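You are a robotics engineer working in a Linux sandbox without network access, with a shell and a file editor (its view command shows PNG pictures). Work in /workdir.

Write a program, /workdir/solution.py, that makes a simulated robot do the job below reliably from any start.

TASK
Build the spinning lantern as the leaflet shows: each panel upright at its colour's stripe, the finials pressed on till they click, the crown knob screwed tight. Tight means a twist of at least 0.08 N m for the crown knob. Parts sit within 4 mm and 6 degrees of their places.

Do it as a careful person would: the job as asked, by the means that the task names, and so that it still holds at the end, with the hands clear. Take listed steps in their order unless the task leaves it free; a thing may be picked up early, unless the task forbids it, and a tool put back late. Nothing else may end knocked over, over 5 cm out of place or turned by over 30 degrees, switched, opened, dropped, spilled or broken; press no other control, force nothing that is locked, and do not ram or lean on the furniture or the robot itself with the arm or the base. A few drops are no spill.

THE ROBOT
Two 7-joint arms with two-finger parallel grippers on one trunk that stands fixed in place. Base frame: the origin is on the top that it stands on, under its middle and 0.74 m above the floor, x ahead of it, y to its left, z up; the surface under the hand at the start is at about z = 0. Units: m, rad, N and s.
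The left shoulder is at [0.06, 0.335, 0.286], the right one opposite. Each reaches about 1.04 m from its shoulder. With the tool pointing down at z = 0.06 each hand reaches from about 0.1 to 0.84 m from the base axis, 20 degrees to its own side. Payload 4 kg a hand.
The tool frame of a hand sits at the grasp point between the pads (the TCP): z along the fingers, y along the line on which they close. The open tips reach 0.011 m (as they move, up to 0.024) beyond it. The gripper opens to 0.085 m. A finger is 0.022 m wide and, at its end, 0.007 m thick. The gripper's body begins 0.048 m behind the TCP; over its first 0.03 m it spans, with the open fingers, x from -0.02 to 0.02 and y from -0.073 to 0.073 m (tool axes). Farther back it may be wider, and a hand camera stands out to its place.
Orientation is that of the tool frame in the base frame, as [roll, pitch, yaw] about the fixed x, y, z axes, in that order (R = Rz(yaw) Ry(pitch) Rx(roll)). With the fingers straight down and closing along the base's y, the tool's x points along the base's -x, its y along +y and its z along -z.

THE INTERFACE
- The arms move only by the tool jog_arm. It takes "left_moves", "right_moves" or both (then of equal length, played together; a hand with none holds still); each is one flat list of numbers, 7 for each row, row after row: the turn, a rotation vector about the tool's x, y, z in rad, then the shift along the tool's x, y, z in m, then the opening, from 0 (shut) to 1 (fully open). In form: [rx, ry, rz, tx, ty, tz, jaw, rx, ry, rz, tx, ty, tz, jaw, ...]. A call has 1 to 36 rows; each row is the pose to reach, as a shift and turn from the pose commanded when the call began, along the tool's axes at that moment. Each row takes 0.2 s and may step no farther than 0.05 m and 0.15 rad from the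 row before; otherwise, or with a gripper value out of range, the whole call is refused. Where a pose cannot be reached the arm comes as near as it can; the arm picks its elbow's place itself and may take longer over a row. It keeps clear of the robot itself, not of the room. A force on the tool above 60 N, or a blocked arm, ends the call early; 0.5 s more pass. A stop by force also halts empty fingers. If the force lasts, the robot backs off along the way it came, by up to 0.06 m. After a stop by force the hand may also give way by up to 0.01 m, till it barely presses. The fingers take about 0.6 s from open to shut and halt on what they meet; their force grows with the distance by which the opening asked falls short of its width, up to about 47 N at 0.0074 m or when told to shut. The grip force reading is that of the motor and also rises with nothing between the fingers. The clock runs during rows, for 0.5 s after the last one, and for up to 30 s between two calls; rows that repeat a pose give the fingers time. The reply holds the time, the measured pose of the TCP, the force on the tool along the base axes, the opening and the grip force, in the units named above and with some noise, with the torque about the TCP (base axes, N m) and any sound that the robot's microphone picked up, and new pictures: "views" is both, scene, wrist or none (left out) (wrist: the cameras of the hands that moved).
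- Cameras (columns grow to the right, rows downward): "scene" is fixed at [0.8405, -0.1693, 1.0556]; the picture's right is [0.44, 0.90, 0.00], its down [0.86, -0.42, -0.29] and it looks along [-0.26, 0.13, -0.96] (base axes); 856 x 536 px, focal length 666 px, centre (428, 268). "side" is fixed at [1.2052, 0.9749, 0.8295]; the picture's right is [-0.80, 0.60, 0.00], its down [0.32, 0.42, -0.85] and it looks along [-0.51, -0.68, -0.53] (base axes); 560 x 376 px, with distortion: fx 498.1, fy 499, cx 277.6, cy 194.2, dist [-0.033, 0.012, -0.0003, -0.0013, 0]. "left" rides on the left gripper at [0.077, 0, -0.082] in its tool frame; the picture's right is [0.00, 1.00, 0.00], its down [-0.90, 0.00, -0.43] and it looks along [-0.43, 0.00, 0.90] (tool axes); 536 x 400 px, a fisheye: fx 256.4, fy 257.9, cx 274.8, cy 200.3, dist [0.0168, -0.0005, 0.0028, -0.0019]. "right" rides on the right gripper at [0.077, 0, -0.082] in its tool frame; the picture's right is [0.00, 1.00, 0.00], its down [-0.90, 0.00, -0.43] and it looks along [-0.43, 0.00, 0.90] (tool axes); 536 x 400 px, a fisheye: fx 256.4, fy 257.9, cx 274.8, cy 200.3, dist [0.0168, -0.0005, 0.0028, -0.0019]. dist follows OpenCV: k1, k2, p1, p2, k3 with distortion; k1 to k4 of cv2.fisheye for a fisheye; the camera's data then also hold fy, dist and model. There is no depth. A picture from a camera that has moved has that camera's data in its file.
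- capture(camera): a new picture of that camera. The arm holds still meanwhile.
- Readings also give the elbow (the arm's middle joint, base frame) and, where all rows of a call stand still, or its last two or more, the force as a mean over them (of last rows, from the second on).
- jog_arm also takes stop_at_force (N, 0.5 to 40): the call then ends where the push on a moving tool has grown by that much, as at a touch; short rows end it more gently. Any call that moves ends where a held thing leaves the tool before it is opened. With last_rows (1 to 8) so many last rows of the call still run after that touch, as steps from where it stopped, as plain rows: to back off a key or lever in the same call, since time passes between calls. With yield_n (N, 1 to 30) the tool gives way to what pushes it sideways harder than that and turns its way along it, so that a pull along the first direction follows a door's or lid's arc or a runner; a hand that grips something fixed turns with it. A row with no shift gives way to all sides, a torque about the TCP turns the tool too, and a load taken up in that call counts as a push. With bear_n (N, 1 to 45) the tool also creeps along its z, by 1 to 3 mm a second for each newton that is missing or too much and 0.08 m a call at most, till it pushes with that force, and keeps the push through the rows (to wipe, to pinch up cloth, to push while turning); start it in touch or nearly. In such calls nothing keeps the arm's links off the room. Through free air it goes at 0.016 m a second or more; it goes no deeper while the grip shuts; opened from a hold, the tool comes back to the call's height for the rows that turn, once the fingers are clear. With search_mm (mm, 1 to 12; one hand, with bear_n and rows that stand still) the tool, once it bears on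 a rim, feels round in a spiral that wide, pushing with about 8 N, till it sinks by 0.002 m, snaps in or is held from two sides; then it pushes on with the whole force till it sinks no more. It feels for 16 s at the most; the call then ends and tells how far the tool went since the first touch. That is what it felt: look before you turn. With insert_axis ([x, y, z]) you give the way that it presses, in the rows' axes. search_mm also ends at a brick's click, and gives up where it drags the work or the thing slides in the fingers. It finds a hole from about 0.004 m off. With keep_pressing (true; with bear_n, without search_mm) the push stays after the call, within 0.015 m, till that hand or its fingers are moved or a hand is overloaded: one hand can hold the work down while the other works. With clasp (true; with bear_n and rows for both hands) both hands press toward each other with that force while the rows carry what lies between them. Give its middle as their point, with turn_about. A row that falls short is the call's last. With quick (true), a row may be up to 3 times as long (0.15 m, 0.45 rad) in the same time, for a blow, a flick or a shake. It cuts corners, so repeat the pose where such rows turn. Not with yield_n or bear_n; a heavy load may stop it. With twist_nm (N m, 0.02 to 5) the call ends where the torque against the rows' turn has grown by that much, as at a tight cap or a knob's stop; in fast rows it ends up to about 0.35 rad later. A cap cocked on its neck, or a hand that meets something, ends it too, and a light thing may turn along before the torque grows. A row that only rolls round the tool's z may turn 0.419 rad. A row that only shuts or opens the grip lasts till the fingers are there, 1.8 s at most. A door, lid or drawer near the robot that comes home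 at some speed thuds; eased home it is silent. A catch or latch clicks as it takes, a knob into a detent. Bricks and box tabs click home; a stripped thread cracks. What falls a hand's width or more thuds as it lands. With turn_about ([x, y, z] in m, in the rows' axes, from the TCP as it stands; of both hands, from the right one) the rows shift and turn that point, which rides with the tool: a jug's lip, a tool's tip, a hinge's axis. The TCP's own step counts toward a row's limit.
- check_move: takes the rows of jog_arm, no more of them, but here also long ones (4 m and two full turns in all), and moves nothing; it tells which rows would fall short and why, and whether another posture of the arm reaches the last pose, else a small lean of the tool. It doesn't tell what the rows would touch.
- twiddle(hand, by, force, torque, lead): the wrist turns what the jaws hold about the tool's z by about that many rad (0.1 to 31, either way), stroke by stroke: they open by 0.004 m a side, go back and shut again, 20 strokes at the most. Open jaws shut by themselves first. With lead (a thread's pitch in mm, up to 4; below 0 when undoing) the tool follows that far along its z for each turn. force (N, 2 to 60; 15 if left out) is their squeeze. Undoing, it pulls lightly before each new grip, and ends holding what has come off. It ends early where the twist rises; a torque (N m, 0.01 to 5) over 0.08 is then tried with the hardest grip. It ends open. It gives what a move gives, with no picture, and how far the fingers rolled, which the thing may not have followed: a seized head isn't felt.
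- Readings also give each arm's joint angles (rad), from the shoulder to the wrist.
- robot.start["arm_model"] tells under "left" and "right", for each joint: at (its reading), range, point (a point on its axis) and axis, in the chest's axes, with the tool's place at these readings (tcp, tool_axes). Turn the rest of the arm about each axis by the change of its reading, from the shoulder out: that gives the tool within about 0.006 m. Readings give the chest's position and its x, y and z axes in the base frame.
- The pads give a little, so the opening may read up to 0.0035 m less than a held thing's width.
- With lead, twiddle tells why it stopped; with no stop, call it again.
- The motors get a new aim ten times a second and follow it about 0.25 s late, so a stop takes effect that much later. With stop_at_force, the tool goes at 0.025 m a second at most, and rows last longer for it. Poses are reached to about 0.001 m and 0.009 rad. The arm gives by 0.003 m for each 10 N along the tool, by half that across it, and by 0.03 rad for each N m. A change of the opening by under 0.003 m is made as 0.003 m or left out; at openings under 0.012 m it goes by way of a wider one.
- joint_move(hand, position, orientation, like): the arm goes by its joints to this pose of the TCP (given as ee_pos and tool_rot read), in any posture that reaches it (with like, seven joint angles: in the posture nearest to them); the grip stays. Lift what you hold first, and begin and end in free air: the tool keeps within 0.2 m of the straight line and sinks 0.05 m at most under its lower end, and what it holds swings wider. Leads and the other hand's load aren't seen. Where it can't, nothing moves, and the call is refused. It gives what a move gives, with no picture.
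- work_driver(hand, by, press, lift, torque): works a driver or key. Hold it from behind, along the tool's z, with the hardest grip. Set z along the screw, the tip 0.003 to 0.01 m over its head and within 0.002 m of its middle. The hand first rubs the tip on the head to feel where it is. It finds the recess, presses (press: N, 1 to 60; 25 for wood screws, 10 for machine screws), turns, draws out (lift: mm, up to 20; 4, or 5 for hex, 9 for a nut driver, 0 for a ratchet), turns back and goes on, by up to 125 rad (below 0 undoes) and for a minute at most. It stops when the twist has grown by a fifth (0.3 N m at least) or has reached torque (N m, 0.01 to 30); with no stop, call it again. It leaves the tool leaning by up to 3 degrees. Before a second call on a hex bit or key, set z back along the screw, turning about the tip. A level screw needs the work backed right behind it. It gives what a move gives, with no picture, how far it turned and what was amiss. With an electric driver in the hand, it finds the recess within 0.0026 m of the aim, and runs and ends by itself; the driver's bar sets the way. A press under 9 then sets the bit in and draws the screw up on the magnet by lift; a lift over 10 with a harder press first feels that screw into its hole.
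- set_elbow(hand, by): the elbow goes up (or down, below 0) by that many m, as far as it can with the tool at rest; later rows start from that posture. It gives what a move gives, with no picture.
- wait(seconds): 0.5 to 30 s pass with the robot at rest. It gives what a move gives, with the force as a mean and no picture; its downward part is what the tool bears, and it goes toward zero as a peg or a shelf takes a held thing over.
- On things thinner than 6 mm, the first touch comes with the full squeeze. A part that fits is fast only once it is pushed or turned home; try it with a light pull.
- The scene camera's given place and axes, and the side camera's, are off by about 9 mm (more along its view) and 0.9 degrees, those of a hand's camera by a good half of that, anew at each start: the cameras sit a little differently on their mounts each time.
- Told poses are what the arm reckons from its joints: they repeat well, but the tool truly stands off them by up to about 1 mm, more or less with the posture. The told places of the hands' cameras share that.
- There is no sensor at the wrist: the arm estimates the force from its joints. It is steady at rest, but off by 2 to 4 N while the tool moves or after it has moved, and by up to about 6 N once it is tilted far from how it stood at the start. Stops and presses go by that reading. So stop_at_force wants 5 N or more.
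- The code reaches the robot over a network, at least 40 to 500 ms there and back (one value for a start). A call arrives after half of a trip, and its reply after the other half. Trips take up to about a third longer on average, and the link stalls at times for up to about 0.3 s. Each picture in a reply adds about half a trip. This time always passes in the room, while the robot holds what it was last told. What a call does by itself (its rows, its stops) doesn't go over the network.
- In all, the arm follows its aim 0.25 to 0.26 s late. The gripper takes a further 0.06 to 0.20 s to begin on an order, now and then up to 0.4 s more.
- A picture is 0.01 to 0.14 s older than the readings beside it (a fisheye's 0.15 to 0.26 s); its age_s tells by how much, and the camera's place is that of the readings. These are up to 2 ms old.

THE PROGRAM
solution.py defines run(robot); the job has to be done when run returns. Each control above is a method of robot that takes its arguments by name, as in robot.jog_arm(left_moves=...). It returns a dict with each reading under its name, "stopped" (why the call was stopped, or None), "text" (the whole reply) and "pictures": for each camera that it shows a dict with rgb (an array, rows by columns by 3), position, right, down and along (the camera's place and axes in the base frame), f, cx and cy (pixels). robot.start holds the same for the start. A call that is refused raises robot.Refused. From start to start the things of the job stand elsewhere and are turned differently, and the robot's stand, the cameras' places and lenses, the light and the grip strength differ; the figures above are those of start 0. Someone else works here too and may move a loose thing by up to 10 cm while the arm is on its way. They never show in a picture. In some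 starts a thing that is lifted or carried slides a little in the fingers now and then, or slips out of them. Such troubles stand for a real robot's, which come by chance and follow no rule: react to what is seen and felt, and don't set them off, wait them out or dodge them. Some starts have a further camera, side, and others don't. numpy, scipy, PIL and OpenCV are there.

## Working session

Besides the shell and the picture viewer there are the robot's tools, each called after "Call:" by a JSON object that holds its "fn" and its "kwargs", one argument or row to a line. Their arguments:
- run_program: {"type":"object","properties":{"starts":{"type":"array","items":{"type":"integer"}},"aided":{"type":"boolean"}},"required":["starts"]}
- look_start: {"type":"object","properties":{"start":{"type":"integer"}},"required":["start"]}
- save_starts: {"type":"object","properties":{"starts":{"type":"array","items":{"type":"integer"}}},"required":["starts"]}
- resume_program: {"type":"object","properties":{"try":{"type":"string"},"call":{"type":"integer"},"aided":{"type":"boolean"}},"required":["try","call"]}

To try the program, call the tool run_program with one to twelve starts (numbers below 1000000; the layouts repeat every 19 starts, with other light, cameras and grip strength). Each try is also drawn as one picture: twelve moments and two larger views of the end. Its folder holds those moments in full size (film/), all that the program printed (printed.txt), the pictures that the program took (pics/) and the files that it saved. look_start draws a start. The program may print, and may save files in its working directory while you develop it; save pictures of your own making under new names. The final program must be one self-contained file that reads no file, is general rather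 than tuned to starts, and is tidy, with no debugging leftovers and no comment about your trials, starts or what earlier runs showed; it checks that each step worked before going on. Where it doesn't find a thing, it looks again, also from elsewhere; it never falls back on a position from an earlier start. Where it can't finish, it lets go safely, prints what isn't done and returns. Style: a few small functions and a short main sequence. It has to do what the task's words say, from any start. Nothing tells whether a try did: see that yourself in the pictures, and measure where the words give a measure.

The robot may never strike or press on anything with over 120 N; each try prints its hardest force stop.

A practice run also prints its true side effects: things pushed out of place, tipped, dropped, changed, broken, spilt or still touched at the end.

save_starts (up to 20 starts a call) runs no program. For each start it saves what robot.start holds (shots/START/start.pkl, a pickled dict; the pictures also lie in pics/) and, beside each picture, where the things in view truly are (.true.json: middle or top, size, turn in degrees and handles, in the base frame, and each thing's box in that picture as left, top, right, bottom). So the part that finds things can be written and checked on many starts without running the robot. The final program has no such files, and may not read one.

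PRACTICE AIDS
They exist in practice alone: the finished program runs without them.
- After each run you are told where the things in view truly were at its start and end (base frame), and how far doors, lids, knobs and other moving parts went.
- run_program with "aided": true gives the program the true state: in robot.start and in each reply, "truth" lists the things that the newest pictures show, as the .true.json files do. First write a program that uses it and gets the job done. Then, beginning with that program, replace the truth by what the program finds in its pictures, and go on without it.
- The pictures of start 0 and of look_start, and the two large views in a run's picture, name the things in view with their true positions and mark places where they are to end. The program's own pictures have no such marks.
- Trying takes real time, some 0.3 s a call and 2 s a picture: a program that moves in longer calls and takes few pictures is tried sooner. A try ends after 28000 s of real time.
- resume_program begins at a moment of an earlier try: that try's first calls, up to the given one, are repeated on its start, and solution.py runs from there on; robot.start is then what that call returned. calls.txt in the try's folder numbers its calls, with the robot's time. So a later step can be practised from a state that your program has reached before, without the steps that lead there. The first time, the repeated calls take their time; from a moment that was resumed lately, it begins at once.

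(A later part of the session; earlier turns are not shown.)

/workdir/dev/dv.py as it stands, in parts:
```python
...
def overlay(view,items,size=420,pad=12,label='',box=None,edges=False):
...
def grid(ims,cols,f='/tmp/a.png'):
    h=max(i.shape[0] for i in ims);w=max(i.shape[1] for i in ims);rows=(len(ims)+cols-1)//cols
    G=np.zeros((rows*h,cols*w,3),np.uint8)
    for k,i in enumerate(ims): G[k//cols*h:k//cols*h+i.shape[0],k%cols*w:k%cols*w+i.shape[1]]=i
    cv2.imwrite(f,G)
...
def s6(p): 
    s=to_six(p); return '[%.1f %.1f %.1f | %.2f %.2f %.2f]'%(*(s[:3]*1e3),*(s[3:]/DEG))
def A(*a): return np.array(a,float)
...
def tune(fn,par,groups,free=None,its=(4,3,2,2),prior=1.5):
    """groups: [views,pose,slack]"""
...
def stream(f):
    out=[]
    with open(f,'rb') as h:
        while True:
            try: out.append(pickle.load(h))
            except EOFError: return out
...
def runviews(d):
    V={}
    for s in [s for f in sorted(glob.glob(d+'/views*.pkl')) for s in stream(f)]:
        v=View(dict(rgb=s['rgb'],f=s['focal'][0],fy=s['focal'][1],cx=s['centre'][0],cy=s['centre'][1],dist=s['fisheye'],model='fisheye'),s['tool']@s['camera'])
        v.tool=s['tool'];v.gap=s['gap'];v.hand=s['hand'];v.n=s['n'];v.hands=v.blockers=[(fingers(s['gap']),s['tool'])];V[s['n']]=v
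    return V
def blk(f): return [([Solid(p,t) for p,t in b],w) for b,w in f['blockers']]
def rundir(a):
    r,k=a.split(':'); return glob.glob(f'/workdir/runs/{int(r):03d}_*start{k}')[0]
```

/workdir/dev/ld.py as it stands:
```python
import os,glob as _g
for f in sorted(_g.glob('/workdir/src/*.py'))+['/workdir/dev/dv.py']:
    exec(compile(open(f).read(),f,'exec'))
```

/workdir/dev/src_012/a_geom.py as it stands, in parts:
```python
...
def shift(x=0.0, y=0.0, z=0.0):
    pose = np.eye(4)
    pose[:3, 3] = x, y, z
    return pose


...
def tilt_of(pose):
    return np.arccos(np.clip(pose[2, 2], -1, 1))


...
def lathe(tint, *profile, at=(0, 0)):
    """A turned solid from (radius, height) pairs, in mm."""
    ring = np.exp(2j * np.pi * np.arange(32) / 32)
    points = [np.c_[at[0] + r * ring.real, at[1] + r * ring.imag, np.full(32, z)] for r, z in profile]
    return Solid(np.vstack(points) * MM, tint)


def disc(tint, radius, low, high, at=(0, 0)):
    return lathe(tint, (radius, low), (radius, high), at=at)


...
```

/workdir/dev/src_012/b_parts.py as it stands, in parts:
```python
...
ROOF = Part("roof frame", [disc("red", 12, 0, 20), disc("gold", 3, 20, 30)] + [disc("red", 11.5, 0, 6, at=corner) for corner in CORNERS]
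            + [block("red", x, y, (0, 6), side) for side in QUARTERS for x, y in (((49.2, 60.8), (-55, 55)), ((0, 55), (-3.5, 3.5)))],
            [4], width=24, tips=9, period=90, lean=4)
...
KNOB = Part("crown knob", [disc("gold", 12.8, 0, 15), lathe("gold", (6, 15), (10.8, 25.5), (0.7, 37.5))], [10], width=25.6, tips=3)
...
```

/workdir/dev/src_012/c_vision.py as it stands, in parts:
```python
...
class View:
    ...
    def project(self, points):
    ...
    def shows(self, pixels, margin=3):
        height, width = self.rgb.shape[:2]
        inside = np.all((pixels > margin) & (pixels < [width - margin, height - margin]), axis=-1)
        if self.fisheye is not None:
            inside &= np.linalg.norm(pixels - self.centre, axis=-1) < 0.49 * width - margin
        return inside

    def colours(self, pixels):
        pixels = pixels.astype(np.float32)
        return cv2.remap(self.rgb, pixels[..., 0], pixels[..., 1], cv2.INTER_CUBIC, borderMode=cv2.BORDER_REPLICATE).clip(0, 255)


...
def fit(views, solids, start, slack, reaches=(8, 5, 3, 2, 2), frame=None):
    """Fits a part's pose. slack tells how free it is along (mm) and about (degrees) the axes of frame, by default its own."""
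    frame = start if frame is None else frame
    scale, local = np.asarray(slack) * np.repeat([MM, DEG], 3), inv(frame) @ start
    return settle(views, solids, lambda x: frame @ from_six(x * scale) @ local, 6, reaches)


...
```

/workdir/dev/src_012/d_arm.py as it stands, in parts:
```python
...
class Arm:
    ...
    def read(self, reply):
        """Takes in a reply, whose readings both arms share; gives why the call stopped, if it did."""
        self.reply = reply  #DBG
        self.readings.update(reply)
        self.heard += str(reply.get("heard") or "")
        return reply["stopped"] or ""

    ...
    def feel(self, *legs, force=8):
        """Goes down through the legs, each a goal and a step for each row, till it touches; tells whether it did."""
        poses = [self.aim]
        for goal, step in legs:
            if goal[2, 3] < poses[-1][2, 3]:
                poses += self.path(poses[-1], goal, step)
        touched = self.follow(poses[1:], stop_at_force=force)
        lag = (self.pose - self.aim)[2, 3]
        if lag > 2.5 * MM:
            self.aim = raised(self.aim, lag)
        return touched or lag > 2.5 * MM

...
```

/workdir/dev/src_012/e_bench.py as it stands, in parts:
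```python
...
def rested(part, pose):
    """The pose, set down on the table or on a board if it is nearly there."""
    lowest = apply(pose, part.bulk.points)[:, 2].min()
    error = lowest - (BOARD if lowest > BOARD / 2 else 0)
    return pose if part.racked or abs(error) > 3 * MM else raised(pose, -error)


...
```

```bash
cd /workdir; for d in runs/009*; do echo "$d: $(grep -c '^N ' $d/log.txt) carries"; grep '^N ' $d/log.txt | awk 'NF>5' | grep -v 'MOVED' | awk -F';' '{print $1 ($NF ~ /LOST/ ? " ;"$NF : "")}' | cut -c1-170; done
```

```text
runs/009_start21: 23 carries
N 2 spindle t44 carry 5.4s d[ 1 -2  1] tilt 0 gap 4.8 
N 5 post t111 carry 5.5s d[0 0 2] tilt 0 gap 18.0  
N 10 green panel t214 lift 1.4s d[ 0  5 32] tilt 4 gap 0.0   ; LOST at [0.537, -0.325, 0.06] from [ 0.532 -0.325  0.061]
N 11 yellow panel t223 lift 1.4s d[-1  3  1] tilt 0 gap 2.8  
N 12 red panel t241 lift 1.4s d[0 2 0] tilt 0 gap 2.8  
N 15 tea light t310 high 3.1s d[1 2 0] tilt 0 gap 27.2  
N 16 spindle t335 carry 5.5s d[0 2 1] tilt 0 gap 4.8 
N 18 vane wheel t378 lift 1.4s d[ 1 -2  0] tilt 0 gap 16.0  
N 20 post t422 lift 1.4s d[ 0  1 16] tilt 1 gap 18.0  
N 23 blue panel t485 high 3.1s d[ 0 -2  0] tilt 0 gap 2.8  
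runs/009_start22: 23 carries
N 6 post t134 high 3.4s d[ 0 -1 13] tilt 2 gap 17.8  
N 11 yellow panel MISS 0.0073
N 15 tea light t305 lift 1.4s d[ 0 -3  0] tilt 0 gap 29.0  
N 17 drum t354 lift 1.4s d[ 0 -3  0] tilt 0 gap 56.0  
N 18 vane wheel t373 high 3.2s d[ 1 -2 -1] tilt 0 gap 15.0 
runs/009_start23: 23 carries
N 3 spindle t81 lift 1.8s d[ 0  0 25] tilt 0 gap 4.7  
N 4 drum t112 lift 1.9s d[ 0  0 30] tilt 0 gap 52.1  
N 11 green panel t298 carry 7.1s d[-1  2  1] tilt 0 gap 2.8  
N 13 red panel t345 lift 1.6s d[ 0 -3  0] tilt 0 gap 2.8  
N 19 vane wheel t472 high 4.1s d[ 0  0 -4] tilt 0 gap 14.9  
N 20 post t501 carry 7.2s d[-1  0  3] tilt 0 gap 18.0  
N 23 post t580 carry 7.9s d[0 0 2] tilt 0 gap 18.0  
runs/009_start24: 23 carries
N 11 green panel t234 lift 1.4s d[0 2 0] tilt 0 gap 2.8  
N 12 yellow panel MISS 0.012
runs/009_start25: 23 carries
N 3 drum t70 lift 1.4s d[ 0 -2  0] tilt 0 gap 55.4 
N 10 green panel t225 lift 1.5s d[0 2 0] tilt 0 gap 2.7  
N 11 yellow panel MISS 0.007
N 17 drum t382 lift 1.4s d[ 0 -2  0] tilt 0 gap 55.4  
N 22 post t494 lift 1.4s d[-1  2  1] tilt 0 gap 17.9  
N 23 blue panel t518 lift 1.4s d[ 0 -2  0] tilt 0 gap 2.7  
runs/009_start30: 21 carries
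N 8 blue panel t174 carry 5.5s d[0 0 6] tilt 0 gap 2.7  
N 9 green panel t192 low 7.4s d[0 1 4] tilt 0 gap 2.7 
N 11 red panel t230 lift 1.4s d[0 2 1] tilt 0 gap 2.7  
N 12 roof frame t252 lift 1.3s d[ 5  0 30] tilt 0 gap 0.0   ; LOST at [0.455, 0.362, 0.023] from [0.456 0.361 0.023]
N 15 vane wheel t306 lift 1.4s d[0 2 0] tilt 0 gap 14.8  
N 18 post t371 carry 5.4s d[0 0 3] tilt 0 gap 17.9  
N 20 blue panel t415 lift 1.4s d[ 0 -2  0] tilt 0 gap 2.7  
N 21 green panel MISS 0.0125
runs/009_start40: 23 carries
N 10 green panel t227 high 3.4s d[0 2 1] tilt 0 gap 2.7  
N 12 red panel t248 low 8.0s d[0 2 0] tilt 0 gap 2.7 
N 20 post t447 high 3.4s d[ 0 -2  1] tilt 0 gap 18.0  
N 21 post t469 carry 5.9s d[0 2 0] tilt 0 gap 18.0 
N 22 post t491 carry 5.9s d[1 2 0] tilt 0 gap 18.0 
runs/009_start41: 23 carries
N 7 post t166 carry 7.3s d[0 1 2] tilt 0 gap 18.2  
N 8 post t192 high 4.1s d[-1  0  3] tilt 0 gap 18.2  
N 10 green panel t246 carry 7.5s d[ 1 -2  6] tilt 1 gap 2.6  
N 11 yellow panel t269 lift 1.8s d[ 0  3 -1] tilt 0 gap 2.6  
N 12 red panel t294 high 4.2s d[-1 -2  1] tilt 0 gap 2.6  
N 23 blue panel t607 high 3.9s d[ 153 -108  210] tilt 90 gap 0.0   ; LOST at [0.599, -0.473, 0.002] from [ 0.479 -0.328  0.061]
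runs/009_start42: 23 carries
N 3 spindle t87 carry 7.8s d[0 0 2] tilt 0 gap 4.8 
N 11 green panel t320 carry 8.7s d[0 2 0] tilt 0 gap 2.9 
N 12 yellow panel t346 low 10.8s d[0 2 0] tilt 0 gap 2.9 
N 13 red panel t373 carry 8.7s d[-1  2  1] tilt 0 gap 2.9  
N 17 spindle t450 lift 1.8s d[-1 -2  1] tilt 0 gap 4.8  
N 22 post t596 carry 7.7s d[1 2 0] tilt 0 gap 17.9 
runs/009_start43: 23 carries
N 5 vane wheel t130 carry 6.2s d[ 0 -1 -4] tilt 0 gap 14.7  
N 10 blue panel t249 high 3.5s d[0 2 0] tilt 0 gap 2.7  
N 12 yellow panel t271 low 8.5s d[0 2 1] tilt 0 gap 2.7 
N 13 red panel t291 lift 1.5s d[0 2 0] tilt 0 gap 2.7  
N 14 roof frame t316 low 8.7s d[0 0 2] tilt 0 gap 23.7 
N 15 tea light t343 high 3.7s d[0 1 4] tilt 0 gap 27.3  
N 16 tea light t367 carry 6.2s d[ 0 -1  2] tilt 0 gap 28.8  
N 17 spindle t394 high 3.3s d[  0   2 163] tilt 1 gap 0.0   ; LOST at [0.557, 0.17, 0.068] from [0.556 0.171 0.068]
N 21 post t479 high 3.5s d[0 0 3] tilt 0 gap 18.0  
N 22 post t501 low 8.5s d[-1 -2  1] tilt 0 gap 18.0 
runs/009_start44: 23 carries
N 3 drum t78 carry 7.2s d[ 0 -2  0] tilt 0 gap 55.3 
N 10 green panel t261 lift 1.6s d[-1  2  0] tilt 0 gap 2.7 
N 12 red panel t286 carry 7.0s d[-1  2  0] tilt 0 gap 2.7 
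N 21 post t537 high 4.1s d[0 0 2] tilt 0 gap 18.0  
N 23 blue panel t590 high 4.1s d[0 0 2] tilt 0 gap 2.7 
runs/009_start45: 22 carries
N 4 vane wheel t88 lift 1.5s d[-1 -1 30] tilt 0 gap 0.0   ; LOST at [0.459, -0.111, 0.018] from [ 0.46  -0.111  0.018]
N 8 post t160 low 7.4s d[0 1 2] tilt 0 gap 18.0 
N 10 green panel t204 lift 1.4s d[0 3 1] tilt 0 gap 2.8  
N 11 yellow panel t223 lift 1.4s d[0 2 1] tilt 0 gap 2.8  
N 12 red panel MISS 0.0136
N 16 spindle t331 lift 1.3s d[ 1  0 20] tilt 0 gap 4.8  
N 22 blue panel t461 carry 5.4s d[-1  0  7] tilt 0 gap 2.8  
```

```bash
cd /workdir; cat /tmp/e1.py /tmp/e2.py 2>/dev/null | head -70; python3 -c "import mujoco" 2>&1 | tail -1; for k in 31 32; do echo "== $k"; grep -E '^PICK|^    r ' runs/012_start$k/log.txt | tail -32 | head -22 | sed -e 's/err.*q6/q6/' -e 's/stop_at_force/s/' | cut -c1-150; done
```

```text
import glob,re,sys,numpy as np
for d in sorted(glob.glob('runs/%s_*'%sys.argv[1])):
    L=open(d+'/log.txt').read().split('\n'); py=[float(re.search(r'\[\S+ (\S+)',l)[1]) for l in L if l.startswith('found') and 'panel' in l]
    cab=np.median(py)/1e3-0.272; out=[];part='survey'
    for l in L:
        m=re.match(r'STEP (\d+ .*) call',l)
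        if m: part=m[1]
        m=re.match(r'\s+r #(\d+) .* p \[(.*?)\].*q6 (\S+) q7 (\S+) ey (\S+)',l)
        if m: out.append((float(m[5])-cab,part,m[1],m[2],m[3],m[4]))
    seen=set();o=[]
    for e in sorted(out):
        if e[1] not in seen and e[0]<0.115: seen.add(e[1]); o.append('%.0f %s #%s q7 %s'%(e[0]*1e3,e[1],e[2],e[5]))
    print(d[-2:],'cab %.3f'%cab,' | '.join(o[:5]))
exec(open('/workdir/dev/ld.py').read())
import re
class R: start=pickle.load(open('/workdir/shots/0/start.pkl','rb'))
arms={a.name[0]:a for a in Bench(R).arms}
D=[]
for d in sorted(glob.glob('runs/012_*')):
    T={s['n']:s['tool'] for f in sorted(glob.glob(d+'/views*.pkl')) for s in stream(f)}
    last={}
    for l in open(d+'/log.txt'):
        m=re.match(r'\s+([rl]) #(\d+) .* p \[(.*?)\].*q6 (\S+) q7 (\S+) ey (\S+)',l)
        if m: last[m[1]]=(float(m[4]),float(m[5]),float(m[6]))
        m=re.match(r'  view (\d+) (\w)',l)
        if m and m[2] in last and int(m[1]) in T: D.append((m[2],T[int(m[1])],*last[m[2]],d[-2:],int(m[1])))
pickle.dump(D,open('/tmp/elb.pkl','wb'))
def geo(a,pose):
    span=apply(pose,(0,0,-WRIST))-a.shoulder; s=np.linalg.norm(span); u=span/s
    along=(s*s+UPPER_ARM**2-FOREARM**2)/(2*s); rad=np.sqrt(max(UPPER_ARM**2-along**2,1e-4))
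    up=unit(UP-u[2]*u); left=np.cross(up,u)
    return a.shoulder+along*u,rad,up,left
im=np.full((600,1200,3),255,np.uint8)
for h,P,q6,q7,ey,k,n in D:
    a=arms[h]; c,rad,up,left=geo(a,P); sw=np.linspace(-1.3,1.3,200); y=c[1]+rad*(np.cos(sw)*up[1]+np.sin(sw)*left[1]); s=sw[np.argmin(abs(y-ey))]
    tw=a.posture(P)[3]; lean=(P[:3,2]@left)
    x0=300 if h=='r' else 900
    col=(int(np.clip(128+lean*400,0,255)),0,int(np.clip(128-lean*400,0,255)))
    cv2.circle(im,(int(x0+tw*100),int(300-s*280)),2,col,-1)
for x0 in (300,900):
    for t in range(-2,3): cv2.line(im,(x0+t*100,0),(x0+t*100,600),(200,200,200))
for s in (-.75,-.5,-.25,0,.25,.5,.75): cv2.line(im,(0,int(300-s*280)),(1200,int(300-s*280)),(200,200,200))
cv2.imwrite('/tmp/a.png',im)
X={'r':[],'l':[]};Y={'r':[],'l':[]};prev={}
for h,P,q6,q7,ey,k,n in D:
    a=arms[h]; c,rad,up,left=geo(a,P); sw=np.linspace(-1.3,1.3,400); y=c[1]+rad*(np.cos(sw)*up[1]+np.sin(sw)*left[1]); s=sw[np.argmin(abs(y-ey))]
    st_,be,bend,tw=a.posture(P); f=np.array([tw,P[:3,2]@left,be,st_])
    if (h,k) in prev and rad>.12:
        X[h].append(np.r_[f-prev[h,k][0],prev[h,k][1],1]); Y[h].append(s-prev[h,k][1])
    prev[h,k]=(f,s)
for h in 'rl':
    x,y=np.array(X[h]),np.array(Y[h])
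    for cols in ([0],[0,1],[0,1,2,3,4,5]):
        b=np.linalg.lstsq(x[:,cols],y,rcond=None)[0]; r=y-x[:,cols]@b; print(h,cols,b,np.percentile(r,[0,1,5,50,95,99,100]))
== 31
    r #174 play4  t 334.8 p [ 0.5221 -0.0914  0.19  ] q6 1.1 q7 -0.2 ey -0.31  
PICK blue panel right cost 1.17 grip [-0.0 -20.0 109.4 | 127.3 127.3 -0.0] at [478.6 -274.6 8.0 | 0.4 -1.9 -0.1] goal [554.2 21.6 26.0 | 0.0 -0.0 -90.
    r #183 play12  t 349.3 p [ 0.4749 -0.2954  0.1679] q6 0.9 q7 1.1 ey -0.41  
    r #185 play2  t 350.6 p [ 0.4733 -0.2946  0.1578] q6 0.9 q7 1.1 ey -0.41  
    r #186 play9 {'s': 8} t 353.0 p [ 0.4744 -0.2945  0.1168] q6 0.8 q7 1.1 ey -0.41  
    r #187 play1  t 354.2 p [ 0.4748 -0.2945  0.117 ] q6 0.8 q7 1.1 ey -0.41  
    r #188 play7  t 356.2 p [ 0.4738 -0.2947  0.1585] q6 0.9 q7 1.1 ey -0.41  
    r #190 play21  t 363.3 p [0.499  0.0231 0.29  ] q6 1.5 q7 -0.8 ey -0.21  
    r #194 play8  t 369.4 p [0.535  0.0218 0.2622] q6 1.5 q7 -0.8 ey -0.20  
    r #195 play36 {'s': 8} t 377.2 p [0.5349 0.0231 0.1351] q6 1.2 q7 -0.8 ey -0.19  
    r #196 play1 {'s': 8} t 378.0 p [0.535  0.0232 0.1351] q6 1.2 q7 -0.8 ey -0.19  
    r #197 play1  t 379.4 p [0.535 0.023 0.135] q6 1.2 q7 -0.8 ey -0.19  
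    r #198 play4  t 380.8 p [0.5347 0.0229 0.174 ] q6 1.3 q7 -0.8 ey -0.19  
PICK green panel right cost 0.91 grip [0.0 0.0 109.4 | 127.3 127.3 -0.0] at [535.8 -275.7 8.0 | 0.0 -1.4 0.0] goal [500.4 77.9 26.1 | 0.0 -0.0 -1.1]
    r #201 play17  t 385.8 p [ 0.5334 -0.276   0.1675] q6 1.0 q7 1.0 ey -0.42  
    r #203 play2  t 387.0 p [ 0.5325 -0.2748  0.1576] q6 1.0 q7 1.0 ey -0.42  
    r #204 play9 {'s': 8} t 389.5 p [ 0.5329 -0.2754  0.1174] q6 0.9 q7 1.0 ey -0.42  
    r #205 play1  t 390.5 p [ 0.5329 -0.2754  0.1177] q6 0.9 q7 1.0 ey -0.42  
    r #206 play7  t 392.5 p [ 0.5324 -0.2752  0.158 ] q6 1.0 q7 1.0 ey -0.42  
    r #207 play23  t 397.7 p [0.4992 0.0425 0.292 ] q6 1.6 q7 0.6 ey -0.22  
    r #211 play8  t 404.7 p [0.5002 0.0778 0.2613] q6 1.6 q7 0.5 ey -0.19  
    r #212 play36 {'s': 8} t 412.6 p [0.5    0.0779 0.1353] q6 1.3 q7 0.5 ey -0.19 TOUCH row 36 {'stopped in row 36 (right hand)': "the force on the t
== 32
    r #199 play4  t 379.4 p [0.6129 0.0704 0.1755] q6 1.0 q7 -2.1 ey -0.15  
PICK green panel right cost 1.27 grip [-0.0 -22.9 111.0 | -122.0 -122.0 -10.7] at [535.5 -224.5 8.0 | -0.2 -1.4 -0.0] goal [553.5 56.5 25.7 | 0.0 0.0 
    r #202 play33  t 387.4 p [ 0.5322 -0.2467  0.1681] q6 0.9 q7 1.3 ey -0.40  
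    r #204 play2  t 388.6 p [ 0.5301 -0.2465  0.1592] q6 0.9 q7 1.3 ey -0.39  
    r #205 play9 {'s': 8} t 390.9 p [ 0.5319 -0.2473  0.1188] q6 0.8 q7 1.3 ey -0.40  
    r #206 play1  t 391.9 p [ 0.5318 -0.2472  0.1187] q6 0.8 q7 1.3 ey -0.40  
    r #207 play7  t 393.8 p [ 0.5306 -0.2472  0.1593] q6 0.9 q7 1.3 ey -0.39  
    r #209 play24  t 401.6 p [0.4976 0.0715 0.2937] q6 1.4 q7 -1.1 ey -0.16  
    r #213 play8  t 407.6 p [0.5319 0.0637 0.2638] q6 1.4 q7 -1.1 ey -0.15  
    r #214 play36 {'s': 8} t 415.4 p [0.5319 0.0637 0.1369] q6 1.0 q7 -1.1 ey -0.13  
    r #215 play1 {'s': 8} t 416.1 p [0.532  0.064  0.1368] q6 1.0 q7 -1.1 ey -0.13  
    r #216 play1  t 417.5 p [0.5318 0.0637 0.1366] q6 1.0 q7 -1.1 ey -0.13  
    r #217 play4  t 418.8 p [0.5314 0.0627 0.1757] q6 1.1 q7 -1.1 ey -0.14  
PICK yellow panel right cost 1.27 grip [-0.0 -22.9 111.0 | -122.0 -122.0 -10.7] at [594.1 -224.3 8.0 | 0.0 -1.8 -0.1] goal [514.8 125.3 25.8 | -0.0 0.
    r #220 play16  t 423.6 p [ 0.5895 -0.2467  0.1688] q6 1.1 q7 1.2 ey -0.43  
    r #222 play2  t 424.7 p [ 0.5886 -0.2466  0.1594] q6 1.0 q7 1.2 ey -0.43  
    r #223 play9 {'s': 8} t 427.1 p [ 0.5895 -0.2464  0.1182] q6 0.9 q7 1.2 ey -0.43  
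    r #224 play1  t 428.2 p [ 0.5897 -0.2464  0.1182] q6 0.9 q7 1.2 ey -0.43  
    r #225 play7  t 430.2 p [ 0.589  -0.2461  0.1595] q6 1.0 q7 1.2 ey -0.43  
    r #226 play24  t 435.6 p [0.4998 0.0706 0.2927] q6 1.3 q7 0.4 ey -0.24  
    r #230 play8  t 445.3 p [0.5086 0.1053 0.2629] q6 1.3 q7 0.4 ey -0.21  
    r #231 play36 {'s': 8} t 453.1 p [0.5105 0.1044 0.1362] q6 1.0 q7 0.3 ey -0.20 TOUCH row 36 {'stopped in row 36 (right hand)': "the force on the t
```

```bash
cd /workdir; cat > /tmp/k1.py <<'E'
exec(open('/workdir/dev/ld.py').read())
ims=[]
for k in (20,21,24,25,27,30):
    d=rundir('12:%d'%k); V=runviews(d); F=stream(d+'/fits.pkl')
    for lab in ('both','load','placed'):
        f=[f for f in F if f['part']=='crown knob' and f['label']==lab][0]; v=V[f['n']]; v.blockers=blk(f)
        ims.append(overlay(v,[(KNOB.solids,f['pose'])],size=213,pad=12,label='%d:%d %s'%(k,f['n'],lab)))
V=runviews(rundir('12:21'))
for n in (141,142,143,144,148,152):
    ims.append(overlay(V[n],[(KNOB.solids,shift(.606,.0123,.1563))],size=213,pad=12,label=str(n)))
grid(ims,6)
E
python3 /tmp/k1.py
```

```text
(no output)
```

View /tmp/a.png

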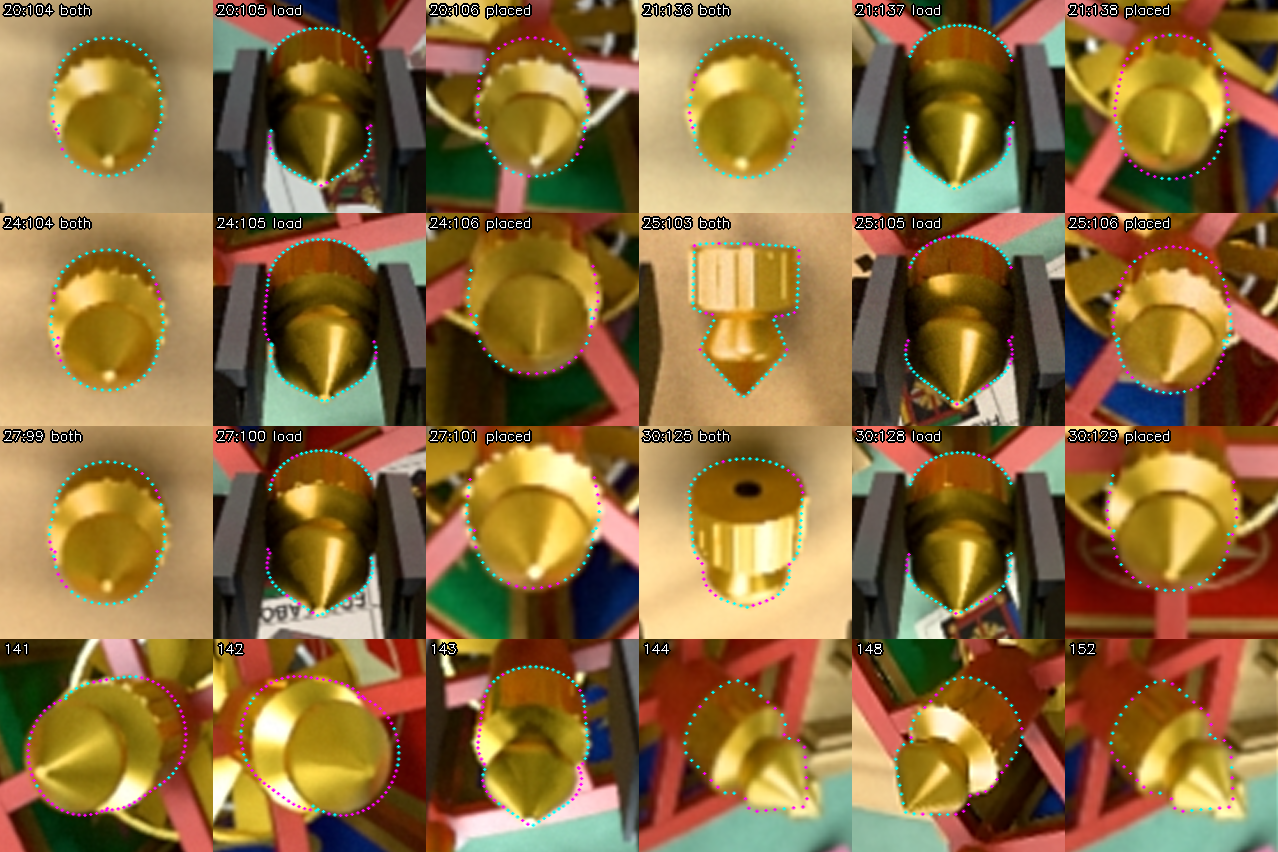

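```bash
cd /workdir; cat > /tmp/k2.py <<'E'
exec(open('/workdir/dev/ld.py').read())
V=runviews(rundir('12:21')); vs=[V[n] for n in (143,144,148,149,152,156,157)]
for z in (.156,.160,.163):
    f=fit(vs,KNOB.solids,shift(.606,.0123,z),(3,3,3,.3,.3,1),(6,4,3,2,2)); print(s6(f.pose),f.support,f.count)
ims=[overlay(v,[(KNOB.solids,f.pose)],size=250,pad=14,label=str(v.n)) for v in vs[:5]]
# hub height from views before the knob went on
def roof(h,r,top,sr): return [disc("red",r,0,h),disc("gold",sr,h,top)]+ROOF.solids[2:]
G=[]
for k in (21,24,27):
    d=rundir('12:%d'%k); V=runviews(d); F=[f for f in stream(d+'/fits.pkl') if f['label']=='placed' and f['part']=='roof frame']
    G.append([[V[f['n']] for f in F],F[0]['pose'],(1,1,1,.3,.3,1)])
ims+=tune(roof,dict(h=20,r=12,top=30,sr=3),G,prior=3)[:0]
def knob(r,h,r1,r2,h2,top,rn): return [disc("gold",r,0,h),lathe("gold",(r1,h),(r2,h2),(0.7,top))]
G=[]
for k in (20,21,24,25,27,30,28,29):
    d=rundir('12:%d'%k); V=runviews(d); F=[f for f in stream(d+'/fits.pkl') if f['part']=='crown knob' and f['label']=='both']
    for f in F[:1]:
        vs=[V[f['n']]]+[V[n] for n in range(15,19) if V[n].shows(V[n].project(f['pose'][:3,3]),15)][:3]
        G.append([vs,rested(KNOB,f['pose']),(2,2,.05,.1,.1,1) if tilt_of(f['pose'])<1 else (.05,2,2,3,.1,1)])
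tune(knob,dict(r=12.8,h=15,r1=6,r2=10.8,h2=25.5,top=37.5,rn=1),G)
grid(ims,5)
E
python3 /tmp/k2.py
```

```text
[606.1 12.3 156.2 | -0.02 0.03 -0.01] 0.5495407628209684 340
[606.1 12.3 156.2 | -0.02 0.03 -0.01] 0.5495850918854241 340
[606.1 12.3 156.2 | -0.02 0.03 -0.01] 0.545982142019357 340
roof {'h': 20.17, 'r': 11.85, 'top': 28.08, 'sr': 3.02}
    [604.6 12.6 136.2 | 0.04 0.00 17.67] 0.62
    [606.3 11.9 136.8 | -0.07 0.07 73.86] 0.6
    [513.7 112.3 135.7 | -0.29 0.05 -86.99] 0.58
knob {'r': 12.99, 'h': 14.9, 'r1': 7.06, 'r2': 10.18, 'h2': 25.72, 'top': 37.24, 'rn': 1.0}
    [620.6 404.5 8.1 | -0.16 0.29 11.31] 0.6
    [604.3 299.8 8.1 | 0.01 0.28 -17.61] 0.46
    [613.1 304.0 8.0 | 0.01 0.09 -4.93] 0.43
    [629.2 321.8 20.8 | 50.46 -79.26 50.19] 0.39
    [620.6 404.3 8.1 | -0.03 0.56 4.54] 0.59
    [589.0 259.0 20.8 | -30.45 -86.21 -30.46] 0.41
    [611.3 348.2 20.8 | -75.13 -65.08 -75.47] 0.4
    [593.8 369.3 20.8 | -76.21 -64.47 -76.25] 0.78
```

View /tmp/a.png

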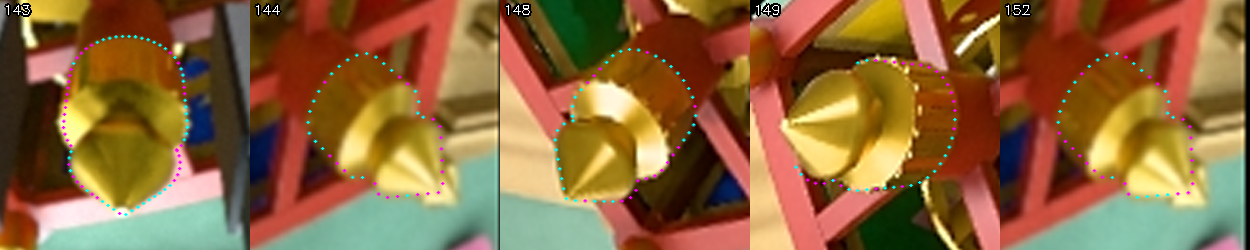

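```bash
cd /workdir
cat > /tmp/b1.py <<'E'
exec(open('/workdir/dev/ld.py').read())
import zlib
ims=[]
for k in (20,21,22,24,27,29):
    d=rundir('12:%d'%k); V=runviews(d); S=pickle.loads(zlib.decompress(open(d+'/state00.pkz','rb').read()))
    P=np.array([p[:3,3] for n,p in S['things'] if 'panel' in n]); pl=[p for n,p in S['things'] if n=='plinth'][0]
    print(k,'panels',(P[:,0]*1e3).round(),(P[:,1]*1e3).round(),'plinth',s6(pl),'tray',s6(S['tray']))
    o=A(P[:,0].mean(),P[:,1].mean()+.13,.008)
    u=np.arange(-.22,.22,.001); G=o+u[None,:,None]*A(0,1,0)+u[:,None,None]*A(1,0,0)
    acc=[]
    for n in range(1,10):
        v=V[n]; px=v.project(G); c=v.colours(px); c[~v.shows(px)]=np.nan; acc.append(c)
    im=np.nan_to_num(np.nanmedian(acc,0)).astype(np.uint8)[:,:,::-1].copy()
    for i in range(20,440,50):
        for j in range(40,440,50): cv2.circle(im,(j,i),3 if (j,i)==(90,220) else 1,(255,0,255),-1)
    ims.append(im)
grid(ims,3)
E
python3 /tmp/b1.py 2>/dev/null
```

```text
20 panels [494. 552. 610. 667.] [-224. -223. -222. -221.] plinth [540.9 107.9 -0.0 | -0.00 -0.00 -57.60] tray [565.0 270.4 0.0 | 0.00 0.00 -0.18]
21 panels [478. 536. 594. 652.] [-326. -326. -326. -326.] plinth [604.7 12.7 0.0 | -0.00 0.00 17.82] tray [547.0 165.2 0.0 | 0.00 0.00 -1.28]
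22 panels [481. 539. 597. 655.] [-328. -325. -321. -318.] plinth [555.4 3.7 0.0 | 0.00 0.00 24.94] tray [564.9 169.4 0.0 | 0.00 0.00 -0.09]
24 panels [480. 537. 595. 654.] [-325. -325. -325. -325.] plinth [605.0 12.3 -0.0 | -0.00 -0.00 73.78] tray [556.0 171.3 0.0 | 0.00 0.00 -1.28]
27 panels [478. 535. 594. 652.] [-225. -225. -225. -225.] plinth [513.1 112.1 0.0 | 0.00 -0.00 -86.36] tray [565.0 269.7 0.0 | 0.00 0.00 -0.16]
29 panels [478. 536. 594. 652.] [-224. -224. -224. -224.] plinth [551.2 107.5 0.0 | -0.00 -0.00 -82.12] tray [555.1 269.7 0.0 | 0.00 0.00 3.03]
```

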